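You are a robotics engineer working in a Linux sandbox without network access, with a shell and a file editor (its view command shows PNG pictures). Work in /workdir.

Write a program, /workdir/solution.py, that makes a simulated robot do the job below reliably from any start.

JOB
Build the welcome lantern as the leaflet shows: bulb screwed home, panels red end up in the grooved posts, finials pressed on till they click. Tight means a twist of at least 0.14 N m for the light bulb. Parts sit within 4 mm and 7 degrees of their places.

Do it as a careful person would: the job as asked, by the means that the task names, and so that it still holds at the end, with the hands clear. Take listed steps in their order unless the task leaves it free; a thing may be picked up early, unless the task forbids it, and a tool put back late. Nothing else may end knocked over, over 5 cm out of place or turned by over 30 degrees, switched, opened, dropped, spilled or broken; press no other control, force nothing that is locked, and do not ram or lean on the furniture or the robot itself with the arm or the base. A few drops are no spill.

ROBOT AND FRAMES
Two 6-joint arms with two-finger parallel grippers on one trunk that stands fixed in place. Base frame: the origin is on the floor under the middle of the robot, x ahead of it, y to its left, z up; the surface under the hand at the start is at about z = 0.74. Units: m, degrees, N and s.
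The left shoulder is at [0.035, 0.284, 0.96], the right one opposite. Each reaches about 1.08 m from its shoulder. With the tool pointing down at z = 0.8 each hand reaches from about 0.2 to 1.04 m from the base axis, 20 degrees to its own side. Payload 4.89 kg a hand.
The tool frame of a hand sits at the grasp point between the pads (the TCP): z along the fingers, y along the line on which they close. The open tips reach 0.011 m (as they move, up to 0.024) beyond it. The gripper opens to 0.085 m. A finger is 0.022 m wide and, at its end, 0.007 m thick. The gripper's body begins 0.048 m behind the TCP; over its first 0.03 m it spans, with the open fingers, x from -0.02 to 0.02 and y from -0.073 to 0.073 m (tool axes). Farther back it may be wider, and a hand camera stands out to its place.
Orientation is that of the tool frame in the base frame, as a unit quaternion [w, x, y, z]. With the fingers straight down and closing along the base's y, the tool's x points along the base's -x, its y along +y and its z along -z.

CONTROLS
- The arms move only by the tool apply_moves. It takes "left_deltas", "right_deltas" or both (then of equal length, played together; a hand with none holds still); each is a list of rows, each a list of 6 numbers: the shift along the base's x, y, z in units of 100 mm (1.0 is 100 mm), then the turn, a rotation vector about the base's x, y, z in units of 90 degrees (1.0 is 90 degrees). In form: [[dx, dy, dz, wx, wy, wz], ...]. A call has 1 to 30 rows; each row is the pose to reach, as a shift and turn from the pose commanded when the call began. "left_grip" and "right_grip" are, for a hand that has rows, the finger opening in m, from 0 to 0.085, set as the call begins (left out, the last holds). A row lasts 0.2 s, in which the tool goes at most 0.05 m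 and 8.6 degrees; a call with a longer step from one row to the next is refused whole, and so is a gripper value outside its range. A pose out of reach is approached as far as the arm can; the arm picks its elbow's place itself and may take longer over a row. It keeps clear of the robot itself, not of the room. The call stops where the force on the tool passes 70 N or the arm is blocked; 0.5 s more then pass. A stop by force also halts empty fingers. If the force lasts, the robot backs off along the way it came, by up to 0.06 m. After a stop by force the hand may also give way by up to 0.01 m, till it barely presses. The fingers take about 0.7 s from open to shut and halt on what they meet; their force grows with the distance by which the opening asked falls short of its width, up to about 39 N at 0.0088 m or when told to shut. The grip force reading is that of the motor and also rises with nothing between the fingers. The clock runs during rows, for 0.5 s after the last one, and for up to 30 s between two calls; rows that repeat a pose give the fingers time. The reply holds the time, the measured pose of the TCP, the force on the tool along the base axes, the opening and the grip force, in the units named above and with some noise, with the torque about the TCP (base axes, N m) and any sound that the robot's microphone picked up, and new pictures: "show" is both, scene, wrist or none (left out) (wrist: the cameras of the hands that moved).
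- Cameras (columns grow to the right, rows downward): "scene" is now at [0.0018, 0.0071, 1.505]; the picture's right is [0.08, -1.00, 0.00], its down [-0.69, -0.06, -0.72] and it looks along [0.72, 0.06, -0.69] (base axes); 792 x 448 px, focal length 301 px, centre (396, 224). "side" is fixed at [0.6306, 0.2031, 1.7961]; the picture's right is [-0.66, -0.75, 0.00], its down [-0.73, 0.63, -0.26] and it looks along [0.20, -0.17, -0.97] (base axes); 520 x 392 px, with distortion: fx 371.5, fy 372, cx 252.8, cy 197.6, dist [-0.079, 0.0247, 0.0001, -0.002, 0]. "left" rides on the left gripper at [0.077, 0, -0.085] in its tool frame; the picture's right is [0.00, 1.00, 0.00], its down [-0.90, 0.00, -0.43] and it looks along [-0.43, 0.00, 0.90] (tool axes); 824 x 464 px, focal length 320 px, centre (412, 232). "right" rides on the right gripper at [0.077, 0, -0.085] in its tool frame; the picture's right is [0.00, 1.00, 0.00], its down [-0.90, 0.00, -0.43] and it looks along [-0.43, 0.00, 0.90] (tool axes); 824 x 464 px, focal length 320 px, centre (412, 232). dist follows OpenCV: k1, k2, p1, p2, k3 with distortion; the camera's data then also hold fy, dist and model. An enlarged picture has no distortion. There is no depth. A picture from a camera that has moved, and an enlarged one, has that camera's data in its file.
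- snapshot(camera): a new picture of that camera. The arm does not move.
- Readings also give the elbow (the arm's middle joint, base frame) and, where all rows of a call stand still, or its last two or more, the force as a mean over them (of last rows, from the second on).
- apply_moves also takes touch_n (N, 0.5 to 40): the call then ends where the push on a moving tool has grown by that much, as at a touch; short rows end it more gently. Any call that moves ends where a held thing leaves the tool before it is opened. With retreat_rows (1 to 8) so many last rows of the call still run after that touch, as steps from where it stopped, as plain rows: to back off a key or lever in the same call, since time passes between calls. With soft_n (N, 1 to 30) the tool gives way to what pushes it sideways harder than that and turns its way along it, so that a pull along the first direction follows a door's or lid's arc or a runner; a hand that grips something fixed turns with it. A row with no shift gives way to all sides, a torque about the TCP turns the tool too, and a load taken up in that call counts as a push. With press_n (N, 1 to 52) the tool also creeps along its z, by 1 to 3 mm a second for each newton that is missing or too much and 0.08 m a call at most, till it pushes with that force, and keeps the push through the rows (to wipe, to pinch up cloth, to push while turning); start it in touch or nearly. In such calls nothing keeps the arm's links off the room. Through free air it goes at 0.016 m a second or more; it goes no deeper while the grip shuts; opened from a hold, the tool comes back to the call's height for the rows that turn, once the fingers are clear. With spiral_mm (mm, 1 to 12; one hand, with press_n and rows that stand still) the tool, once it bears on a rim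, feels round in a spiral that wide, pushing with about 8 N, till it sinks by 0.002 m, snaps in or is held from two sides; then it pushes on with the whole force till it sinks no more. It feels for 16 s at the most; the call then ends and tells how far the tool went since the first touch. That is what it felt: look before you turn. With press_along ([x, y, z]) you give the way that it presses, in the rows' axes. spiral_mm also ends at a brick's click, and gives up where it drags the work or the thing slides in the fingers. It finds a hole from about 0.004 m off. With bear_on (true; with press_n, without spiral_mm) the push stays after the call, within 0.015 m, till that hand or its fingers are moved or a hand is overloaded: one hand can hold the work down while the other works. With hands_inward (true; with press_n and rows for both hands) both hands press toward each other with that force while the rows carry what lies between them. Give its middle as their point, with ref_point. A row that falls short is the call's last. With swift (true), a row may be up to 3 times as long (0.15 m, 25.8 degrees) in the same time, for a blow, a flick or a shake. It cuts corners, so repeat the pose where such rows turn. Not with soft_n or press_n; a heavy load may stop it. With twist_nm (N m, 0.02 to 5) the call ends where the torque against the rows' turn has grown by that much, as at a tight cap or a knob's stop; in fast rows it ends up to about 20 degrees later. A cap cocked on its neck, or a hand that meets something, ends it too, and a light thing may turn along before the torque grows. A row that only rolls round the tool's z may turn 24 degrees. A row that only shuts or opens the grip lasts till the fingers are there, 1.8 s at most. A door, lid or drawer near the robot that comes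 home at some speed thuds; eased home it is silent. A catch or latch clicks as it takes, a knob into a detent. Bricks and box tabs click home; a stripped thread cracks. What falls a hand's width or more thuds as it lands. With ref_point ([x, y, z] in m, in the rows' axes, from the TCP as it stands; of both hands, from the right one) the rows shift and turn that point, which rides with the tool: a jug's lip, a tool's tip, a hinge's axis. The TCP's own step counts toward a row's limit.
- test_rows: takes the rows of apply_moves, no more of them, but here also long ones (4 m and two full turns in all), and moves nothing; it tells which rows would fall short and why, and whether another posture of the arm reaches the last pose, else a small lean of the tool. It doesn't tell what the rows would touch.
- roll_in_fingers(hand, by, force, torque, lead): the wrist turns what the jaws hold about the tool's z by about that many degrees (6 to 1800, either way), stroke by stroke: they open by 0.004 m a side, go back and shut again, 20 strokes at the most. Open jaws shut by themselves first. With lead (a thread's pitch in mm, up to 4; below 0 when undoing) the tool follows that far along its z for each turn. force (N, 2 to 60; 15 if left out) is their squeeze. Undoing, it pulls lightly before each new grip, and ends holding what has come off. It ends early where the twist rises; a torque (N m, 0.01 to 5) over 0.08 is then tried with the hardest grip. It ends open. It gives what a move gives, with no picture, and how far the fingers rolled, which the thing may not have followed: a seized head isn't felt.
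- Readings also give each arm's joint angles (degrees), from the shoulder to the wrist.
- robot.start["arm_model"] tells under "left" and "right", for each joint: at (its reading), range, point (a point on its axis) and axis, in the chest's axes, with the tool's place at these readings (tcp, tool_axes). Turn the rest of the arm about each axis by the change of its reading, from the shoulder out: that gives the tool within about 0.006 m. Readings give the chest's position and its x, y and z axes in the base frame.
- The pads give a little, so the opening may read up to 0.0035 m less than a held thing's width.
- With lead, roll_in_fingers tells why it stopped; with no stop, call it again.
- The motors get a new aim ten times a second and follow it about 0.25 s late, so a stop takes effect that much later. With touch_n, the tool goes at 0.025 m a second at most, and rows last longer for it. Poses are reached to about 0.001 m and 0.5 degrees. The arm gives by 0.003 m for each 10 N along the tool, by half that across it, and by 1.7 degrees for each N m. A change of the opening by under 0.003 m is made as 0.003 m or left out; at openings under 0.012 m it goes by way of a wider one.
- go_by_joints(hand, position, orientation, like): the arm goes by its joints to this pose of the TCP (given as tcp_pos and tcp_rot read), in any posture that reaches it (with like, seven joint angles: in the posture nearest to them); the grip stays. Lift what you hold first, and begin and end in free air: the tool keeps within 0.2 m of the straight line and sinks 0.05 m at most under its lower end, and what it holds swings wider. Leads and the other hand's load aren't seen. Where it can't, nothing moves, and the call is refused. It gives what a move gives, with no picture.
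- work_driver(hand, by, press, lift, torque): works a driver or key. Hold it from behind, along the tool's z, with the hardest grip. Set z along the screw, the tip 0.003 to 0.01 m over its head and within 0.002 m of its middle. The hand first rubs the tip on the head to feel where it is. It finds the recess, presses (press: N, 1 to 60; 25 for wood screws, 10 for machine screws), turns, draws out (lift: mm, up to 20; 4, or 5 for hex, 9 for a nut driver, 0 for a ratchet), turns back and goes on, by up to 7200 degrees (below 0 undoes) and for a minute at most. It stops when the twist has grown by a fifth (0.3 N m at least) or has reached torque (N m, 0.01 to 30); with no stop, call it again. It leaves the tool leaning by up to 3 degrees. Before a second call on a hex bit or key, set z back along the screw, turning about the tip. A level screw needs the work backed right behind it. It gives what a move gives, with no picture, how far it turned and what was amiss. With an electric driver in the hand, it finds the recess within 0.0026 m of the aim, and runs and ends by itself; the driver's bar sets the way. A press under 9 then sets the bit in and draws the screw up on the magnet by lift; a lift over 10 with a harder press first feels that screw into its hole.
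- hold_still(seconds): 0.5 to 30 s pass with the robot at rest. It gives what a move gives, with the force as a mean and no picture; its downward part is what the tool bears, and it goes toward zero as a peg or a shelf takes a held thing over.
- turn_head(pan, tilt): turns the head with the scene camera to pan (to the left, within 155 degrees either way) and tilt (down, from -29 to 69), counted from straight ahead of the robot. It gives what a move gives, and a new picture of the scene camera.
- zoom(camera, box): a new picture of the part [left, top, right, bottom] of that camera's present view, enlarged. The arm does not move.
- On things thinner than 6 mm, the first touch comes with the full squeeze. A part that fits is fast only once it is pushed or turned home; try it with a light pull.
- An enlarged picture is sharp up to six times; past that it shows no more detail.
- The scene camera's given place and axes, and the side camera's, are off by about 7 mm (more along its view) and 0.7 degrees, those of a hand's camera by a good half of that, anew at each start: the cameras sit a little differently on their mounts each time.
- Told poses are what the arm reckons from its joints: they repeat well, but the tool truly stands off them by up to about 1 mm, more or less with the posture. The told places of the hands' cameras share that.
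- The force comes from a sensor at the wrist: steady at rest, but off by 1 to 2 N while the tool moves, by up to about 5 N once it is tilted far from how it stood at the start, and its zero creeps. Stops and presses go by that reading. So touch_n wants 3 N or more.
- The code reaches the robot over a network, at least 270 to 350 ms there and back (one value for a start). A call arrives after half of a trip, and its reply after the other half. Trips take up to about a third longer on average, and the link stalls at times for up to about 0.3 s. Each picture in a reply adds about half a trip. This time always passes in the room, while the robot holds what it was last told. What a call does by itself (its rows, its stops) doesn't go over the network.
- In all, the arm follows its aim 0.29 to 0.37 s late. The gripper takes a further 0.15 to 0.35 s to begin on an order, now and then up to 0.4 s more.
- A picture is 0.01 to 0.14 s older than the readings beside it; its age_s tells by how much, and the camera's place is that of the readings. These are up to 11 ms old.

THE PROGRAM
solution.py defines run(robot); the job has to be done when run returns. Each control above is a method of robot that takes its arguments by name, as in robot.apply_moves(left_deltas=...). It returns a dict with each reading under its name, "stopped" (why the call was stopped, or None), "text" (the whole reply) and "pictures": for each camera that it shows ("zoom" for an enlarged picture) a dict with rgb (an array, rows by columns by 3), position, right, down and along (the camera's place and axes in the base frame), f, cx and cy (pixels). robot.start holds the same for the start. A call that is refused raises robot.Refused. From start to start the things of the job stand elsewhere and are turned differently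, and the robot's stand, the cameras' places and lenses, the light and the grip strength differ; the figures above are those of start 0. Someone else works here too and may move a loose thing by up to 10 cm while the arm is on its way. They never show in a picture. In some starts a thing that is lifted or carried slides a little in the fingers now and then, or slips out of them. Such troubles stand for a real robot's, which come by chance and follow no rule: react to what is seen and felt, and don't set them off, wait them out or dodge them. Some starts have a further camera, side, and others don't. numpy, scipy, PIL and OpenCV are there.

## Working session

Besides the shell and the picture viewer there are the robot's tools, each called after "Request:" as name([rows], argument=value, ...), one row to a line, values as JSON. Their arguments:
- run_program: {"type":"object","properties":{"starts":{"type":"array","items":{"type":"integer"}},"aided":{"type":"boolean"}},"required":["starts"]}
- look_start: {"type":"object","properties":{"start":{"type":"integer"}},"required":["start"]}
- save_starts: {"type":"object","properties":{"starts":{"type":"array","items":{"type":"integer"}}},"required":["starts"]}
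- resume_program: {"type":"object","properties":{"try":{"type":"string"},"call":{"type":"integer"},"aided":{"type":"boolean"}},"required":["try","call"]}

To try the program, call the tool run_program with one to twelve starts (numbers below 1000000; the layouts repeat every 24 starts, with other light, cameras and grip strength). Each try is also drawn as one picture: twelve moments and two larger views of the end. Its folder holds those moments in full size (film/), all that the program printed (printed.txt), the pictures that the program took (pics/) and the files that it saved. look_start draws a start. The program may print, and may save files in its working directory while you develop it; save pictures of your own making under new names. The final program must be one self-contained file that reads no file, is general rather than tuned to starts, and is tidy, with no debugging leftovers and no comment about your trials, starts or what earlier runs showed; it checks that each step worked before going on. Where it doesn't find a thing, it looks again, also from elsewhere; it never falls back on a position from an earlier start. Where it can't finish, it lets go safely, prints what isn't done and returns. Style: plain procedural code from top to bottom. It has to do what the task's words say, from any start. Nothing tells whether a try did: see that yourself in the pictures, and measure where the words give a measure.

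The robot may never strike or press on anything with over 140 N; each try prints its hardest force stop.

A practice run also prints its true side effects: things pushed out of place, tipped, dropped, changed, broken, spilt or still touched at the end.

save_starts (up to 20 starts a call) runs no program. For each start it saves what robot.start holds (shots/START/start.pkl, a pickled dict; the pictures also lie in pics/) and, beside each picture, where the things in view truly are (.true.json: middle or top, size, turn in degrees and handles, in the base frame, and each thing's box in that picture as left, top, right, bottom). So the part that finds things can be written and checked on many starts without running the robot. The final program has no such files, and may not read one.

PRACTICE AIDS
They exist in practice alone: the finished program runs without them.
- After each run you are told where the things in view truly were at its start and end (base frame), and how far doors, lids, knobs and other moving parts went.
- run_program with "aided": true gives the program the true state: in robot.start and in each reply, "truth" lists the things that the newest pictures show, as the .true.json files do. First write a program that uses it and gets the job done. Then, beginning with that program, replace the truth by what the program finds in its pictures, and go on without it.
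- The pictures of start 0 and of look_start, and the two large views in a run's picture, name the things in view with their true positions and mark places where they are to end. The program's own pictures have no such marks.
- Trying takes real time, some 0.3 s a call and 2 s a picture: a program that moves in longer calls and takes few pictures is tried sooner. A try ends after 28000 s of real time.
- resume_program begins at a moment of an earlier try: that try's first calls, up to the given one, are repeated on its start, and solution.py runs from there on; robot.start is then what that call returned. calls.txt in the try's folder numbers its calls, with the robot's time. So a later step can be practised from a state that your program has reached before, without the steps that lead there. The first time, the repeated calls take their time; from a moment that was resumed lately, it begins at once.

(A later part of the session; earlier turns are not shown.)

View /tmp/m.png

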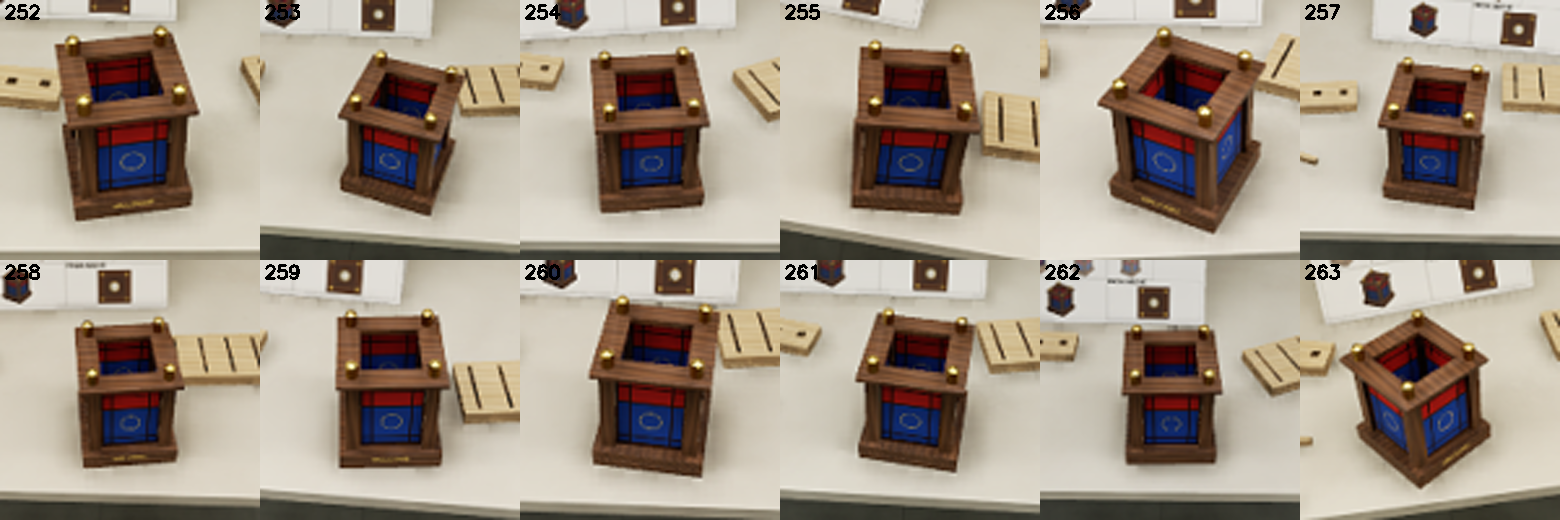

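Request:
run_program(starts=[264,265,266,267,268,269,270,271,272,273,274,275])

```text
start 264: the program ran to its end; ended at 1624 s after 649 calls; force stops 0; side effects: none; picture: runs/069_start264/film.png
truly, at the start (base frame, m): lantern base middle [0.751, -0.001, 0.768], turned -118.0 degrees; brass ring middle [0.634, -0.237, 0.747], turned -141.0 degrees; grooved post middle [0.871, 0.448, 0.828], turned -89.0 degrees; silk panel middle [0.863, -0.199, 0.809], turned -2.0 degrees; grooved post middle [0.872, 0.398, 0.828], turned 1.0 degrees; silk panel middle [0.861, -0.249, 0.809], turned -2.0 degrees; grooved post middle [0.873, 0.348, 0.828], turned -89.0 degrees; silk panel middle [0.859, -0.298, 0.809], turned -2.0 degrees; grooved post middle [0.874, 0.298, 0.828], turned 91.0 degrees; silk panel middle [0.857, -0.343, 0.809], turned -2.0 degrees; top frame middle [0.695, 0.281, 0.758], turned -96.0 degrees; light bulb middle [0.933, 0.158, 0.756], turned 88.0 degrees; brass finial middle [0.726, 0.149, 0.749], turned -85.0 degrees; brass finial middle [1.037, 0.008, 0.749], turned 134.0 degrees; brass finial middle [0.651, -0.135, 0.749], turned -126.0 degrees; brass finial middle [0.64, -0.329, 0.749], turned -75.0 degrees
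truly, at the end (base frame, m): lantern base middle [0.71, 0.001, 0.768], turned -121.0 degrees; brass ring middle [0.71, 0.001, 0.777], turned -151.0 degrees; grooved post middle [0.635, -0.019, 0.836], turned -31.0 degrees; silk panel middle [0.663, 0.029, 0.834], turned 60.0 degrees; grooved post middle [0.691, 0.076, 0.836], turned -122.0 degrees; silk panel middle [0.758, -0.028, 0.834], turned 59.0 degrees; grooved post middle [0.785, 0.019, 0.836], turned 150.0 degrees; silk panel middle [0.682, -0.048, 0.834], turned -31.0 degrees; grooved post middle [0.729, -0.075, 0.836], turned 60.0 degrees; silk panel middle [0.737, 0.048, 0.834], turned -31.0 degrees; top frame middle [0.71, 0.001, 0.904], turned -121.0 degrees; light bulb middle [0.71, 0.001, 0.815], turned 146.0 degrees; brass finial middle [0.691, 0.076, 0.921], turned 104.0 degrees; brass finial middle [0.635, -0.019, 0.921], turned -149.0 degrees; brass finial middle [0.729, -0.075, 0.921], turned 162.0 degrees; brass finial middle [0.785, 0.019, 0.921], turned -151.0 degrees
The lantern is built.

start 265: the program ran to its end; ended at 1799 s after 665 calls; force stops 0; side effects: none; picture: runs/069_start265/film.png
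truly, at the start (base frame, m): lantern base middle [0.868, 0.058, 0.768], turned -9.0 degrees; brass ring middle [0.676, 0.11, 0.747], turned 85.0 degrees; grooved post middle [0.952, 0.393, 0.828], turned -114.0 degrees; silk panel middle [0.894, -0.173, 0.809], turned 9.0 degrees; grooved post middle [0.932, 0.347, 0.828], turned -24.0 degrees; silk panel middle [0.902, -0.223, 0.809], turned 9.0 degrees; grooved post middle [0.912, 0.301, 0.828], turned -114.0 degrees; silk panel middle [0.909, -0.272, 0.809], turned 9.0 degrees; grooved post middle [0.891, 0.255, 0.828], turned 66.0 degrees; silk panel middle [0.916, -0.316, 0.809], turned 9.0 degrees; top frame middle [0.713, 0.255, 0.758], turned -84.0 degrees; light bulb middle [0.718, -0.021, 0.756], turned -147.0 degrees; brass finial middle [0.758, -0.218, 0.749], turned -74.0 degrees; brass finial middle [0.611, -0.099, 0.749], turned 18.0 degrees; brass finial middle [0.616, -0.236, 0.752], turned -110.0 degrees; brass finial middle [0.778, -0.279, 0.749], turned 76.0 degrees
truly, at the end (base frame, m): lantern base middle [0.709, -0.001, 0.768], turned -10.0 degrees; brass ring middle [0.709, 0.0, 0.777], turned 19.0 degrees; grooved post middle [0.754, -0.064, 0.836], turned 80.0 degrees; silk panel middle [0.7, -0.056, 0.834], turned -10.0 degrees; grooved post middle [0.664, 0.063, 0.836], turned -101.0 degrees; silk panel middle [0.654, 0.009, 0.834], turned 81.0 degrees; grooved post middle [0.772, 0.044, 0.836], turned 171.0 degrees; silk panel middle [0.763, -0.01, 0.834], turned 81.0 degrees; grooved post middle [0.646, -0.046, 0.836], turned -11.0 degrees; silk panel middle [0.717, 0.053, 0.834], turned -10.0 degrees; top frame middle [0.709, 0.0, 0.904], turned -100.0 degrees; light bulb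 middle [0.709, -0.001, 0.815], turned 35.0 degrees; brass finial middle [0.646, -0.046, 0.921], turned -161.0 degrees; brass finial middle [0.772, 0.044, 0.921], turned -68.0 degrees; brass finial middle [0.754, -0.064, 0.921], turned -68.0 degrees; brass finial middle [0.664, 0.063, 0.921], turned 164.0 degrees
base: the ring is not where it was seen
finial 3: the finial is not where it was seen
The lantern is built.

start 266: the program ran to its end; ended at 1784 s after 672 calls; force stops 0; side effects: none; picture: runs/069_start266/film.png
truly, at the start (base frame, m): lantern base middle [0.849, 0.062, 0.768], turned -171.0 degrees; brass ring middle [0.825, 0.29, 0.747], turned 91.0 degrees; grooved post middle [0.926, 0.452, 0.828], turned -93.0 degrees; silk panel middle [0.853, -0.148, 0.809], turned 1.0 degrees; grooved post middle [0.923, 0.402, 0.828], turned -3.0 degrees; silk panel middle [0.855, -0.198, 0.809], turned 1.0 degrees; grooved post middle [0.921, 0.352, 0.828], turned -93.0 degrees; silk panel middle [0.856, -0.248, 0.809], turned 1.0 degrees; grooved post middle [0.918, 0.302, 0.828], turned 87.0 degrees; silk panel middle [0.857, -0.293, 0.809], turned 1.0 degrees; top frame middle [0.703, 0.362, 0.758], turned -87.0 degrees; light bulb middle [0.755, 0.238, 0.756], turned 44.0 degrees; brass finial middle [0.789, -0.076, 0.749], turned 0.0 degrees; brass finial middle [0.97, -0.059, 0.749], turned 3.0 degrees; brass finial middle [0.667, -0.207, 0.752], turned -73.0 degrees; brass finial middle [0.752, -0.222, 0.749], turned 58.0 degrees
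truly, at the end (base frame, m): lantern base middle [0.71, 0.0, 0.768], turned -173.0 degrees; brass ring middle [0.71, 0.0, 0.777], turned 66.0 degrees; grooved post middle [0.662, -0.061, 0.836], turned 7.0 degrees; silk panel middle [0.716, -0.055, 0.834], turned 6.0 degrees; grooved post middle [0.771, -0.048, 0.836], turned 97.0 degrees; silk panel middle [0.704, 0.054, 0.834], turned 7.0 degrees; grooved post middle [0.758, 0.06, 0.836], turned -174.0 degrees; silk panel middle [0.764, 0.006, 0.834], turned 97.0 degrees; grooved post middle [0.649, 0.048, 0.836], turned -83.0 degrees; silk panel middle [0.655, -0.007, 0.834], turned 97.0 degrees; top frame middle [0.711, 0.001, 0.904], turned -84.0 degrees; light bulb middle [0.71, 0.0, 0.815], turned 153.0 degrees; brass finial middle [0.771, -0.048, 0.921], turned 143.0 degrees; brass finial middle [0.758, 0.06, 0.921], turned -149.0 degrees; brass finial middle [0.649, 0.048, 0.921], turned -52.0 degrees; brass finial middle [0.662, -0.061, 0.921], turned -129.0 degrees
base: the fingers did not close on the finial
panel 1: the panel slipped out of the fingers
The lantern is built.

start 267: the program ran to its end; ended at 1660 s after 659 calls; force stops 0; side effects: none; picture: runs/069_start267/film.png
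truly, at the start (base frame, m): lantern base middle [0.839, 0.02, 0.768], turned 170.0 degrees; brass ring middle [0.706, -0.078, 0.747], turned -104.0 degrees; grooved post middle [0.878, 0.361, 0.828], turned -87.0 degrees; silk panel middle [0.931, -0.25, 0.809], turned 8.0 degrees; grooved post middle [0.881, 0.311, 0.828], turned 3.0 degrees; silk panel middle [0.937, -0.299, 0.809], turned 8.0 degrees; grooved post middle [0.884, 0.261, 0.828], turned -87.0 degrees; silk panel middle [0.944, -0.349, 0.809], turned 8.0 degrees; grooved post middle [0.886, 0.211, 0.828], turned 93.0 degrees; silk panel middle [0.95, -0.393, 0.809], turned 8.0 degrees; top frame middle [0.723, 0.235, 0.758], turned -104.0 degrees; light bulb middle [0.966, 0.157, 0.756], turned -159.0 degrees; brass finial middle [0.868, -0.123, 0.749], turned 61.0 degrees; brass finial middle [0.998, -0.129, 0.749], turned 3.0 degrees; brass finial middle [0.696, -0.212, 0.752], turned -90.0 degrees; brass finial middle [0.67, -0.395, 0.749], turned -37.0 degrees
truly, at the end (base frame, m): lantern base middle [0.71, 0.0, 0.768], turned 168.0 degrees; brass ring middle [0.71, 0.0, 0.777], turned -73.0 degrees; grooved post middle [0.645, -0.042, 0.836], turned -12.0 degrees; silk panel middle [0.699, -0.053, 0.834], turned -12.0 degrees; grooved post middle [0.752, -0.065, 0.836], turned 78.0 degrees; silk panel middle [0.656, 0.011, 0.834], turned 78.0 degrees; grooved post middle [0.668, 0.066, 0.836], turned -102.0 degrees; silk panel middle [0.722, 0.055, 0.834], turned -12.0 degrees; grooved post middle [0.776, 0.042, 0.836], turned 168.0 degrees; silk panel middle [0.764, -0.012, 0.834], turned 78.0 degrees; top frame middle [0.711, 0.001, 0.904], turned -102.0 degrees; light bulb middle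 [0.71, 0.0, 0.815], turned 47.0 degrees; brass finial middle [0.645, -0.042, 0.921], turned -146.0 degrees; brass finial middle [0.752, -0.065, 0.921], turned -58.0 degrees; brass finial middle [0.668, 0.066, 0.921], turned -67.0 degrees; brass finial middle [0.776, 0.042, 0.921], turned -162.0 degrees
base: the base is not where it was seen
The lantern is built.

start 268: the program ran to its end; ended at 1614 s after 637 calls; force stops 0; side effects: none; picture: runs/069_start268/film.png
truly, at the start (base frame, m): lantern base middle [0.813, -0.089, 0.768], turned -73.0 degrees; brass ring middle [0.676, -0.295, 0.747], turned 33.0 degrees; grooved post middle [0.862, 0.286, 0.828], turned -90.0 degrees; silk panel middle [0.943, -0.308, 0.809], turned -22.0 degrees; grooved post middle [0.862, 0.236, 0.828], turned 0.0 degrees; silk panel middle [0.924, -0.354, 0.809], turned -22.0 degrees; grooved post middle [0.862, 0.186, 0.828], turned -90.0 degrees; silk panel middle [0.905, -0.4, 0.809], turned -22.0 degrees; grooved post middle [0.863, 0.136, 0.828], turned 90.0 degrees; silk panel middle [0.888, -0.441, 0.809], turned -22.0 degrees; top frame middle [0.672, 0.142, 0.758], turned -95.0 degrees; light bulb middle [0.981, 0.132, 0.756], turned -16.0 degrees; brass finial middle [0.745, -0.231, 0.749], turned -61.0 degrees; brass finial middle [0.666, -0.069, 0.749], turned -42.0 degrees; brass finial middle [0.69, -0.236, 0.752], turned -91.0 degrees; brass finial middle [0.632, -0.448, 0.749], turned 174.0 degrees
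truly, at the end (base frame, m): lantern base middle [0.711, -0.059, 0.768], turned -74.0 degrees; brass ring middle [0.71, -0.059, 0.777], turned 92.0 degrees; grooved post middle [0.673, -0.127, 0.836], turned 16.0 degrees; silk panel middle [0.764, -0.046, 0.834], turned 106.0 degrees; grooved post middle [0.779, -0.098, 0.836], turned 106.0 degrees; silk panel middle [0.726, -0.113, 0.834], turned 16.0 degrees; grooved post middle [0.749, 0.008, 0.836], turned -164.0 degrees; silk panel middle [0.697, -0.007, 0.834], turned 16.0 degrees; grooved post middle [0.644, -0.021, 0.836], turned -74.0 degrees; silk panel middle [0.658, -0.075, 0.834], turned 105.0 degrees; top frame middle [0.711, -0.059, 0.904], turned -75.0 degrees; light bulb middle [0.711, -0.059, 0.815], turned 145.0 degrees; brass finial middle [0.644, -0.021, 0.921], turned -2.0 degrees; brass finial middle [0.673, -0.127, 0.921], turned 0.0 degrees; brass finial middle [0.749, 0.008, 0.921], turned -67.0 degrees; brass finial middle [0.779, -0.098, 0.921], turned -133.0 degrees
The lantern is built.

start 269: the program ran to its end; ended at 2631 s after 885 calls; force stops 0; side effects: none; picture: runs/069_start269/film.png
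truly, at the start (base frame, m): lantern base middle [0.717, 0.118, 0.768], turned -84.0 degrees; brass ring middle [0.607, 0.375, 0.747], turned 5.0 degrees; grooved post middle [0.904, 0.436, 0.828], turned -84.0 degrees; silk panel middle [0.889, -0.069, 0.809], turned -12.0 degrees; grooved post middle [0.909, 0.386, 0.828], turned 6.0 degrees; silk panel middle [0.878, -0.117, 0.809], turned -12.0 degrees; grooved post middle [0.915, 0.336, 0.828], turned -84.0 degrees; silk panel middle [0.868, -0.166, 0.809], turned -12.0 degrees; grooved post middle [0.92, 0.287, 0.828], turned 96.0 degrees; silk panel middle [0.858, -0.21, 0.809], turned -12.0 degrees; top frame middle [0.759, 0.327, 0.758], turned -76.0 degrees; light bulb middle [0.889, 0.059, 0.756], turned -43.0 degrees; brass finial middle [0.904, 0.162, 0.749], turned -101.0 degrees; brass finial middle [0.989, 0.132, 0.749], turned -75.0 degrees; brass finial middle [0.674, -0.041, 0.749], turned 157.0 degrees; brass finial middle [0.783, -0.319, 0.749], turned -10.0 degrees
truly, at the end (base frame, m): lantern base middle [0.711, 0.0, 0.768], turned -84.0 degrees; brass ring middle [0.712, 0.0, 0.777], turned -8.0 degrees; grooved post middle [0.772, -0.049, 0.836], turned 96.0 degrees; silk panel middle [0.718, -0.055, 0.834], turned 6.0 degrees; grooved post middle [0.651, 0.048, 0.836], turned -84.0 degrees; silk panel middle [0.657, -0.006, 0.834], turned 96.0 degrees; grooved post middle [0.76, 0.06, 0.836], turned -173.0 degrees; silk panel middle [0.705, 0.054, 0.834], turned 6.0 degrees; grooved post middle [0.662, -0.061, 0.836], turned 5.0 degrees; silk panel middle [0.766, 0.006, 0.834], turned 96.0 degrees; top frame middle [0.71, 0.0, 0.904], turned -84.0 degrees; light bulb middle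 [0.711, 0.0, 0.815], turned 137.0 degrees; brass finial middle [0.837, -0.066, 0.775], turned -15.0 degrees; brass finial middle [0.651, 0.048, 0.921], turned 136.0 degrees; brass finial middle [0.662, -0.061, 0.921], turned -13.0 degrees; brass finial middle [0.772, -0.049, 0.921], turned -69.0 degrees
base: the finial slipped out of the fingers
post 1: the post slipped out of the fingers
finial 2: the finial slipped out of the fingers
finial 4: the finial is not where it was seen
finial 4: the finial is out of reach
finial 4: the finial is not where it was seen
finial 4: the finial is out of reach
finial 4: the finial is not where it was seen
finial 4: the finial is out of reach
finial 4: the finial is not where it was seen
finial 4: the finial is not where it was seen
finial 4: the finial is not where it was seen
finial 4: the finial is not where it was seen
finial 4: the finial is out of reach
finial 4: the finial is not where it was seen
Not done: finial 4

start 270: the program ran to its end; ended at 1821 s after 681 calls; force stops 0; side effects: none; picture: runs/069_start270/film.png
truly, at the start (base frame, m): lantern base middle [0.893, -0.014, 0.768], turned 148.0 degrees; brass ring middle [0.734, -0.095, 0.747], turned -12.0 degrees; grooved post middle [0.908, 0.452, 0.828], turned -96.0 degrees; silk panel middle [0.944, -0.213, 0.809], turned -40.0 degrees; grooved post middle [0.903, 0.402, 0.828], turned -6.0 degrees; silk panel middle [0.912, -0.251, 0.809], turned -40.0 degrees; grooved post middle [0.898, 0.353, 0.828], turned -96.0 degrees; silk panel middle [0.88, -0.29, 0.809], turned -40.0 degrees; grooved post middle [0.892, 0.303, 0.828], turned 84.0 degrees; silk panel middle [0.851, -0.324, 0.809], turned -40.0 degrees; top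 frame middle [0.725, 0.21, 0.758], turned -88.0 degrees; light bulb middle [0.956, 0.275, 0.762], turned 15.0 degrees; brass finial middle [0.702, 0.053, 0.749], turned 68.0 degrees; brass finial middle [0.611, -0.005, 0.749], turned -63.0 degrees; brass finial middle [0.642, -0.249, 0.752], turned -62.0 degrees; brass finial middle [0.712, -0.396, 0.749], turned -155.0 degrees
truly, at the end (base frame, m): lantern base middle [0.711, 0.0, 0.768], turned 156.0 degrees; brass ring middle [0.711, 0.0, 0.777], turned -54.0 degrees; grooved post middle [0.638, -0.028, 0.836], turned -25.0 degrees; silk panel middle [0.688, -0.05, 0.834], turned -23.0 degrees; grooved post middle [0.683, 0.072, 0.836], turned -115.0 degrees; silk panel middle [0.733, 0.049, 0.834], turned -24.0 degrees; grooved post middle [0.783, 0.027, 0.836], turned 156.0 degrees; silk panel middle [0.661, 0.022, 0.834], turned 66.0 degrees; grooved post middle [0.738, -0.072, 0.836], turned 66.0 degrees; silk panel middle [0.76, -0.022, 0.834], turned 66.0 degrees; top frame middle [0.71, 0.0, 0.904], turned -114.0 degrees; light bulb middle [0.711, 0.0, 0.815], turned 174.0 degrees; brass finial middle [0.638, -0.028, 0.921], turned -126.0 degrees; brass finial middle [0.738, -0.072, 0.921], turned 177.0 degrees; brass finial middle [0.683, 0.072, 0.921], turned -99.0 degrees; brass finial middle [0.783, 0.027, 0.921], turned -157.0 degrees
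finial 2: the finial slipped out of the fingers
The lantern is built.

start 271: the program ran to its end; ended at 1950 s after 748 calls; force stops 0; side effects: none; picture: runs/069_start271/film.png
truly, at the start (base frame, m): lantern base middle [0.814, -0.089, 0.768], turned 111.0 degrees; brass ring middle [0.682, -0.231, 0.747], turned 75.0 degrees; grooved post middle [0.959, 0.327, 0.828], turned -94.0 degrees; silk panel middle [0.924, -0.28, 0.809], turned -13.0 degrees; grooved post middle [0.955, 0.277, 0.828], turned -4.0 degrees; silk panel middle [0.913, -0.328, 0.809], turned -13.0 degrees; grooved post middle [0.952, 0.227, 0.828], turned -94.0 degrees; silk panel middle [0.902, -0.377, 0.809], turned -13.0 degrees; grooved post middle [0.948, 0.177, 0.828], turned 86.0 degrees; silk panel middle [0.891, -0.42, 0.809], turned -13.0 degrees; top frame middle [0.691, 0.229, 0.758], turned -63.0 degrees; light bulb middle [0.67, 0.056, 0.756], turned -57.0 degrees; brass finial middle [0.775, -0.221, 0.749], turned 123.0 degrees; brass finial middle [0.955, -0.035, 0.749], turned 165.0 degrees; brass finial middle [0.621, -0.216, 0.752], turned -59.0 degrees; brass finial middle [0.748, -0.357, 0.749], turned 0.0 degrees
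truly, at the end (base frame, m): lantern base middle [0.709, 0.002, 0.768], turned 109.0 degrees; brass ring middle [0.71, 0.002, 0.777], turned 86.0 degrees; grooved post middle [0.64, 0.036, 0.836], turned -71.0 degrees; silk panel middle [0.762, 0.019, 0.834], turned 108.0 degrees; grooved post middle [0.744, 0.071, 0.836], turned -161.0 degrees; silk panel middle [0.693, 0.054, 0.834], turned 19.0 degrees; grooved post middle [0.779, -0.033, 0.836], turned 108.0 degrees; silk panel middle [0.658, -0.015, 0.834], turned 108.0 degrees; grooved post middle [0.675, -0.068, 0.836], turned 18.0 degrees; silk panel middle [0.727, -0.051, 0.834], turned 18.0 degrees; top frame middle [0.709, 0.001, 0.904], turned -72.0 degrees; light bulb middle [0.709, 0.002, 0.815], turned 180.0 degrees; brass finial middle [0.675, -0.068, 0.921], turned -117.0 degrees; brass finial middle [0.779, -0.033, 0.921], turned 179.0 degrees; brass finial middle [0.64, 0.036, 0.921], turned 5.0 degrees; brass finial middle [0.744, 0.071, 0.921], turned -86.0 degrees
finial 2: the finial slipped out of the fingers
finial 4: the finial slipped out of the fingers
The lantern is built.

start 272: the program ran to its end; ended at 1538 s after 601 calls; force stops 0; side effects: none; picture: runs/069_start272/film.png
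truly, at the start (base frame, m): lantern base middle [0.874, 0.068, 0.768], turned -100.0 degrees; brass ring middle [0.845, -0.128, 0.747], turned -66.0 degrees; grooved post middle [0.908, 0.422, 0.828], turned -85.0 degrees; silk panel middle [0.888, -0.232, 0.809], turned 17.0 degrees; grooved post middle [0.912, 0.372, 0.828], turned 5.0 degrees; silk panel middle [0.902, -0.28, 0.809], turned 17.0 degrees; grooved post middle [0.916, 0.323, 0.828], turned -85.0 degrees; silk panel middle [0.917, -0.328, 0.809], turned 17.0 degrees; grooved post middle [0.921, 0.273, 0.828], turned 95.0 degrees; silk panel middle [0.929, -0.371, 0.809], turned 17.0 degrees; top frame middle [0.692, 0.278, 0.758], turned -117.0 degrees; light bulb middle [0.679, 0.105, 0.756], turned 20.0 degrees; brass finial middle [0.766, -0.159, 0.749], turned -25.0 degrees; brass finial middle [0.646, -0.041, 0.749], turned 47.0 degrees; brass finial middle [0.778, -0.253, 0.749], turned -12.0 degrees; brass finial middle [0.788, -0.406, 0.749], turned -74.0 degrees
truly, at the end (base frame, m): lantern base middle [0.711, 0.0, 0.768], turned -101.0 degrees; brass ring middle [0.711, 0.0, 0.777], turned -73.0 degrees; grooved post middle [0.647, -0.043, 0.836], turned -12.0 degrees; silk panel middle [0.7, -0.053, 0.834], turned -12.0 degrees; grooved post middle [0.754, -0.065, 0.836], turned 78.0 degrees; silk panel middle [0.765, -0.011, 0.834], turned 78.0 degrees; grooved post middle [0.776, 0.043, 0.836], turned 169.0 degrees; silk panel middle [0.723, 0.054, 0.834], turned -11.0 degrees; grooved post middle [0.669, 0.065, 0.836], turned -101.0 degrees; silk panel middle [0.657, 0.011, 0.834], turned 78.0 degrees; top frame middle [0.712, -0.001, 0.904], turned -102.0 degrees; light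 bulb middle [0.711, 0.0, 0.815], turned 47.0 degrees; brass finial middle [0.647, -0.043, 0.921], turned -161.0 degrees; brass finial middle [0.669, 0.065, 0.921], turned 153.0 degrees; brass finial middle [0.776, 0.043, 0.921], turned -160.0 degrees; brass finial middle [0.754, -0.065, 0.921], turned -162.0 degrees
The lantern is built.

start 273: the program ran to its end; ended at 1845 s after 685 calls; force stops 0; side effects: none; picture: runs/069_start273/film.png
truly, at the start (base frame, m): lantern base middle [0.844, -0.065, 0.768], turned -102.0 degrees; brass ring middle [0.635, -0.26, 0.747], turned -80.0 degrees; grooved post middle [0.88, 0.351, 0.828], turned -92.0 degrees; silk panel middle [0.863, -0.262, 0.809], turned 0.0 degrees; grooved post middle [0.878, 0.301, 0.828], turned -2.0 degrees; silk panel middle [0.864, -0.312, 0.809], turned 0.0 degrees; grooved post middle [0.876, 0.251, 0.828], turned -92.0 degrees; silk panel middle [0.864, -0.362, 0.809], turned 0.0 degrees; grooved post middle [0.874, 0.201, 0.828], turned 88.0 degrees; silk panel middle [0.864, -0.407, 0.809], turned 0.0 degrees; top frame middle [0.702, 0.204, 0.758], turned -106.0 degrees; light bulb middle [1.003, 0.096, 0.756], turned 78.0 degrees; brass finial middle [0.928, -0.182, 0.749], turned 84.0 degrees; brass finial middle [0.7, -0.13, 0.749], turned -161.0 degrees; brass finial middle [0.706, -0.344, 0.749], turned -165.0 degrees; brass finial middle [0.748, -0.388, 0.749], turned -100.0 degrees
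truly, at the end (base frame, m): lantern base middle [0.711, -0.001, 0.768], turned -100.0 degrees; brass ring middle [0.711, -0.001, 0.777], turned -89.0 degrees; grooved post middle [0.647, -0.046, 0.836], turned -8.0 degrees; silk panel middle [0.656, 0.008, 0.834], turned 81.0 degrees; grooved post middle [0.665, 0.062, 0.836], turned -100.0 degrees; silk panel middle [0.701, -0.055, 0.834], turned -9.0 degrees; grooved post middle [0.774, 0.044, 0.836], turned 170.0 degrees; silk panel middle [0.719, 0.054, 0.834], turned -9.0 degrees; grooved post middle [0.755, -0.064, 0.836], turned 81.0 degrees; silk panel middle [0.764, -0.01, 0.834], turned 80.0 degrees; top frame middle [0.711, 0.0, 0.904], turned -99.0 degrees; light bulb middle [0.711, -0.001, 0.815], turned -174.0 degrees; brass finial middle [0.647, -0.046, 0.921], turned -46.0 degrees; brass finial middle [0.665, 0.062, 0.921], turned 160.0 degrees; brass finial middle [0.755, -0.064, 0.921], turned -149.0 degrees; brass finial middle [0.774, 0.044, 0.921], turned -160.0 degrees
finial 2: the finial slipped out of the fingers
finial 4: the finial slipped out of the fingers
The lantern is built.

start 274: the program ran to its end; ended at 1638 s after 639 calls; force stops 1, the hardest at 70 N; side effects: none; picture: runs/069_start274/film.png
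truly, at the start (base frame, m): lantern base middle [0.809, -0.04, 0.768], turned 32.0 degrees; brass ring middle [0.787, -0.195, 0.747], turned -36.0 degrees; grooved post middle [0.89, 0.315, 0.828], turned -83.0 degrees; silk panel middle [0.899, -0.292, 0.809], turned -1.0 degrees; grooved post middle [0.897, 0.266, 0.828], turned 7.0 degrees; silk panel middle [0.898, -0.342, 0.809], turned -1.0 degrees; grooved post middle [0.903, 0.216, 0.828], turned -83.0 degrees; silk panel middle [0.897, -0.392, 0.809], turned -1.0 degrees; grooved post middle [0.909, 0.167, 0.828], turned 97.0 degrees; silk panel middle [0.896, -0.436, 0.809], turned -1.0 degrees; top frame middle [0.695, 0.172, 0.758], turned -98.0 degrees; light bulb middle [0.988, 0.041, 0.756], turned 79.0 degrees; brass finial middle [0.667, -0.014, 0.749], turned 76.0 degrees; brass finial middle [0.704, -0.229, 0.749], turned 139.0 degrees; brass finial middle [0.678, -0.292, 0.749], turned 38.0 degrees; brass finial middle [0.723, -0.508, 0.749], turned -94.0 degrees
truly, at the end (base frame, m): lantern base middle [0.711, -0.03, 0.768], turned 37.0 degrees; brass ring middle [0.71, -0.03, 0.777], turned -50.0 degrees; grooved post middle [0.788, -0.041, 0.836], turned 127.0 degrees; silk panel middle [0.744, -0.074, 0.834], turned 36.0 degrees; grooved post middle [0.722, 0.047, 0.836], turned -145.0 degrees; silk panel middle [0.678, 0.015, 0.834], turned 37.0 degrees; grooved post middle [0.634, -0.019, 0.836], turned -53.0 degrees; silk panel middle [0.667, -0.062, 0.834], turned -53.0 degrees; grooved post middle [0.699, -0.106, 0.836], turned 37.0 degrees; silk panel middle [0.754, 0.003, 0.834], turned -53.0 degrees; top frame middle [0.711, -0.03, 0.904], turned -144.0 degrees; light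 bulb middle [0.711, -0.03, 0.815], turned -167.0 degrees; brass finial middle [0.722, 0.047, 0.921], turned -40.0 degrees; brass finial middle [0.634, -0.019, 0.921], turned 174.0 degrees; brass finial middle [0.699, -0.106, 0.921], turned -100.0 degrees; brass finial middle [0.788, -0.041, 0.921], turned -159.0 degrees
post 2: the left hand fell short of its goal
The lantern is built.

start 275: the program ran to its end; ended at 1593 s after 632 calls; force stops 0; side effects: none; picture: runs/069_start275/film.png
truly, at the start (base frame, m): lantern base middle [0.859, 0.147, 0.768], turned -151.0 degrees; brass ring middle [0.896, -0.006, 0.747], turned 103.0 degrees; grooved post middle [0.925, 0.523, 0.828], turned -107.0 degrees; silk panel middle [0.874, -0.099, 0.809], turned -4.0 degrees; grooved post middle [0.91, 0.475, 0.828], turned -17.0 degrees; silk panel middle [0.87, -0.148, 0.809], turned -4.0 degrees; grooved post middle [0.895, 0.427, 0.828], turned -107.0 degrees; silk panel middle [0.867, -0.198, 0.809], turned -4.0 degrees; grooved post middle [0.88, 0.38, 0.828], turned 73.0 degrees; silk panel middle [0.864, -0.243, 0.809], turned -4.0 degrees; top frame middle [0.708, 0.419, 0.758], turned -67.0 degrees; light bulb middle [0.669, 0.203, 0.756], turned -124.0 degrees; brass finial middle [0.606, 0.003, 0.749], turned 151.0 degrees; brass finial middle [0.715, 0.035, 0.749], turned -53.0 degrees; brass finial middle [0.705, -0.14, 0.749], turned 178.0 degrees; brass finial middle [1.006, -0.302, 0.749], turned -112.0 degrees
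truly, at the end (base frame, m): lantern base middle [0.709, -0.001, 0.768], turned -152.0 degrees; brass ring middle [0.709, -0.001, 0.777], turned 114.0 degrees; grooved post middle [0.783, -0.024, 0.836], turned 119.0 degrees; silk panel middle [0.66, -0.027, 0.834], turned -62.0 degrees; grooved post middle [0.635, 0.022, 0.836], turned -63.0 degrees; silk panel middle [0.735, -0.05, 0.834], turned 28.0 degrees; grooved post middle [0.732, 0.073, 0.836], turned -153.0 degrees; silk panel middle [0.758, 0.024, 0.834], turned -63.0 degrees; grooved post middle [0.686, -0.075, 0.836], turned 28.0 degrees; silk panel middle [0.684, 0.047, 0.834], turned 28.0 degrees; top frame middle [0.708, -0.001, 0.904], turned -152.0 degrees; light bulb middle [0.709, -0.001, 0.815], turned 175.0 degrees; brass finial middle [0.783, -0.024, 0.921], turned 132.0 degrees; brass finial middle [0.634, 0.022, 0.921], turned 149.0 degrees; brass finial middle [0.732, 0.073, 0.921], turned -170.0 degrees; brass finial middle [0.686, -0.075, 0.921], turned 2.0 degrees
The lantern is built.
```

```bash
cd /workdir; cmp solution.py /tmp/solution_068.py && echo same; grep -n -i "stop\|force" runs/069_start274/calls.txt | head; sed -n 1,5p runs/069_start274/calls.txt; ls runs/069_start274/pics | sed -n 1,400p | grep png | tr '\n' ' ' | cut -c1-2500; cat dev/pv.py
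```

```text
same
1 3.3 s apply_moves
2 7.1 s apply_moves
3 7.3 s snapshot
4 13.3 s apply_moves
5 13.6 s snapshot
000_left.png 000_right.png 000_scene.png 000_side.png 004_left.png 007_left.png 010_left.png 014_right.png 017_right.png 020_right.png 025_zoom.png 028_zoom.png 030_zoom.png 034_zoom.png 037_zoom.png 042_zoom.png 044_zoom.png 047_zoom.png 049_zoom.png 052_zoom.png 056_zoom.png 059_zoom.png 061_zoom.png 064_zoom.png 080_zoom.png 083_zoom.png 085_zoom.png 101_zoom.png 103_zoom.png 106_zoom.png 108_zoom.png 121_zoom.png 122_zoom.png 123_zoom.png 124_zoom.png 134_zoom.png 135_zoom.png 138_zoom.png 141_zoom.png 144_zoom.png 158_zoom.png 159_zoom.png 160_zoom.png 161_zoom.png 170_zoom.png 171_zoom.png 185_zoom.png 187_zoom.png 189_zoom.png 191_zoom.png 193_zoom.png 205_zoom.png 206_zoom.png 207_zoom.png 208_zoom.png 217_zoom.png 218_zoom.png 221_zoom.png 223_zoom.png 226_zoom.png 243_left.png 245_left.png 247_left.png 250_right.png 253_right.png 255_right.png 258_zoom.png 261_zoom.png 264_zoom.png 276_zoom.png 277_zoom.png 278_zoom.png 279_zoom.png 287_zoom.png 288_zoom.png 291_zoom.png 293_zoom.png 296_zoom.png 307_zoom.png 308_zoom.png 309_zoom.png 310_zoom.png 319_zoom.png 320_zoom.png 323_zoom.png 325_zoom.png 327_zoom.png 339_zoom.png 340_zoom.png 341_zoom.png 342_zoom.png 350_zoom.png 351_zoom.png 354_zoom.png 356_zoom.png 358_zoom.png 370_zoom.png 371_zoom.png 372_zoom.png 373_zoom.png 383_zoom.png 384_zoom.png 387_zoom.png 389_zoom.png 391_zoom.png 402_zoom.png 403_zoom.png 404_zoom.png 405_zoom.png 415_zoom.png 416_zoom.png 419_zoom.png 421_zoom.png 423_zoom.png 435_zoom.png 436_zoom.png 437_zoom.png 438_zoom.png 445_zoom.png 446_zoom.png 447_zoom.png 448_zoom.png 457_zoom.png 458_zoom.png 462_zoom.png 464_zoom.png 466_zoom.png 477_zoom.png 478_zoom.png 479_zoom.png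 480_zoom.png 487_zoom.png 488_zoom.png 489_zoom.png 490_zoom.png 500_zoom.png 501_zoom.png 504_zoom.png 506_zoom.png 508_zoom.png 520_zoom.png 521_zoom.png 522_zoom.png 523_zoom.png 531_zoom.png 532_zoom.png 535_zoom.png 537_zoom.png 539_zoom.png 551_zoom.png 552_zoom.png 553_zoom.png 554_zoom.png 562_zoom.png 563_zoom.png 574_zoom.png 576_zoom.png 579_zoom.png 591_zoom.png 592_zoom.png 593_zoom.png 594_zoom.png 602_zoom.png 603_zoom.png 614_zoom.png 616_zoom.png 619_zoom.png 631_zoom.png 632_zoom.png 633_zoom.png 634_zoom.png 642_zoom.png 643_zoom.png 654_zoom.png 656_zoom.png 658_zoom.png 670_zoom.png 671_zoom.png 672_zoom.png 673_zoom.png 682_zoom.png 683_zoom.png 
# montage of a run's own pictures by call number: pv.py RUN first last [kind]
import glob, json, cv2, sys, numpy as np
run,a,b=sys.argv[1],int(sys.argv[2]),int(sys.argv[3])
calls=[l.split() for l in open(f'/workdir/runs/{run}/calls.txt')]
pc=[c for c in calls if c[3] in('zoom','snapshot','turn_head')]
fs=sorted(glob.glob(f'/workdir/runs/{run}/pics/*.png'),key=lambda f:int(f.split('/')[-1].split('_')[0]))
fs=[f for f in fs if not f.split('/')[-1].startswith('000')]
ims=[]
for c,f in zip(pc,fs):
    if a<=int(c[0])<=b and (len(sys.argv)<5 or c[3]==sys.argv[4]):
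        j=json.load(open(f[:-4]+'.json'))
        print(c[:2],f.split('/')[-1], np.round(j.get('position'),3), np.round(j['along'],2))
        im=cv2.imread(f); h,w=im.shape[:2]; s=min(520/w,294/h); im=cv2.resize(im,None,fx=s,fy=s,interpolation=cv2.INTER_AREA); k=np.zeros((296,520,3),np.uint8); k[:im.shape[0],:im.shape[1]]=im
        cv2.putText(k,c[0]+' '+f.split('/')[-1],(5,20),0,0.6,(0,255,255),2); ims.append(k)
while len(ims)%3: ims.append(ims[0]*0)
cv2.imwrite('/tmp/m.png',np.vstack([np.hstack(ims[i:i+3]) for i in range(0,len(ims),3)]))
```

View /workdir/runs/069_start274/film.png

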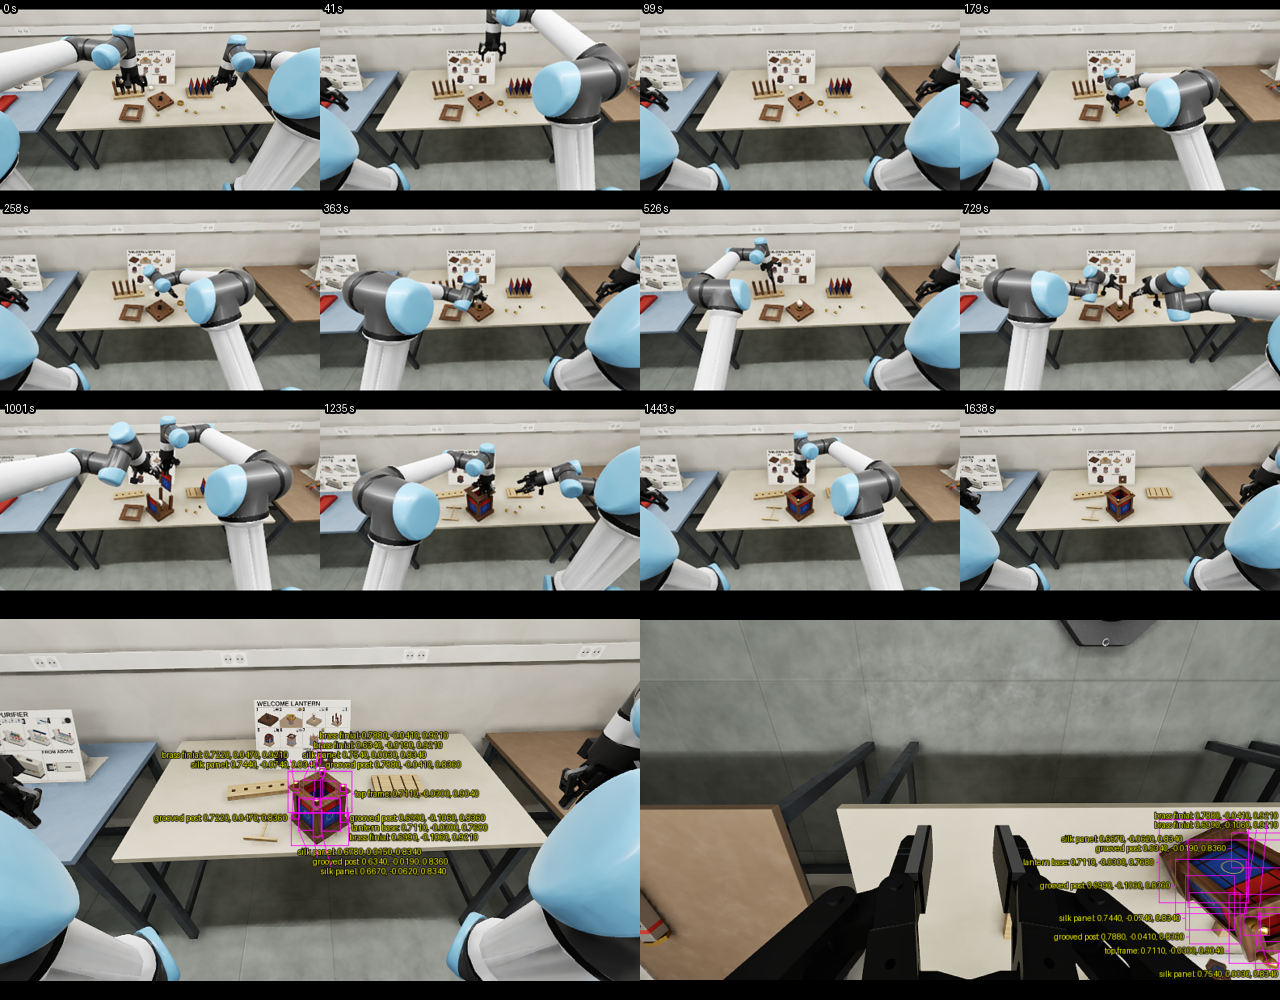

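```bash
cd /workdir && awk 'NR>=205 && NR<=232 || NR>=520 && NR<=537 || NR>=625' runs/069_start274/calls.txt | tr '\n' ';' | sed 's/apply_moves/m/g; s/ s / /g'; echo; python3 dev/pv.py 069_start269 715 790 zoom | tail -15
```

```text
205 623.6 m;206 623.9 snapshot;207 629.9 m;208 630.1 snapshot;209 636.1 m;210 636.4 snapshot;211 641.5 m;212 645.2 m;213 645.5 snapshot;214 651.4 m;215 651.8 snapshot;216 657.7 m;217 658.0 snapshot;218 663.2 m;219 683.9 m;220 684.1 zoom;221 690.7 m;222 691.1 zoom;223 698.8 m;224 701.4 m;225 701.7 zoom;226 704.1 m;227 706.3 m;228 707.7 m;229 709.0 m;230 710.4 m;231 712.8 m;232 715.0 m;520 1349.4 m;521 1355.3 m;522 1359.6 m;523 1359.8 zoom;524 1364.8 m;525 1365.0 zoom;526 1370.3 m;527 1370.6 zoom;528 1372.7 m;529 1374.9 m;530 1376.3 m;531 1377.6 m;532 1379.0 m;533 1381.4 m;534 1383.7 m;535 1385.5 m;536 1392.8 m;537 1396.0 m;625 1600.7 m;626 1603.1 m;627 1603.4 zoom;628 1603.9 zoom;629 1610.0 m;630 1613.0 m;631 1614.8 m;632 1619.0 m;633 1620.8 m;634 1622.5 m;635 1624.3 m;636 1626.7 m;637 1628.5 m;638 1631.8 m;639 1637.2 m;
['726', '2050.2'] 785_zoom.png [ 0.829 -0.04   0.964] [ 0.13 -0.16 -0.98]
['728', '2057.0'] 787_zoom.png [ 0.768 -0.248  0.922] [ 0.31  0.84 -0.44]
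['745', '2121.7'] 804_zoom.png [ 0.835 -0.062  0.988] [ 0.07 -0.2  -0.98]
['747', '2128.5'] 806_zoom.png [ 0.78  -0.229  0.883] [ 0.31  0.84 -0.45]
['749', '2135.1'] 809_zoom.png [ 0.835 -0.069  0.965] [ 0.14 -0.17 -0.98]
['751', '2141.3'] 811_zoom.png [ 0.78  -0.229  0.884] [ 0.31  0.84 -0.45]
['768', '2202.9'] 828_zoom.png [ 0.826 -0.05   0.963] [ 0.14 -0.17 -0.98]
['770', '2209.9'] 830_zoom.png [ 0.84  -0.231  0.883] [ 0.    0.89 -0.45]
['787', '2274.1'] 848_zoom.png [ 0.836 -0.062  0.986] [ 0.08 -0.2  -0.98]
['789', '2281.5'] 850_zoom.png [ 0.836 -0.234  0.883] [ 0.    0.89 -0.45]
```

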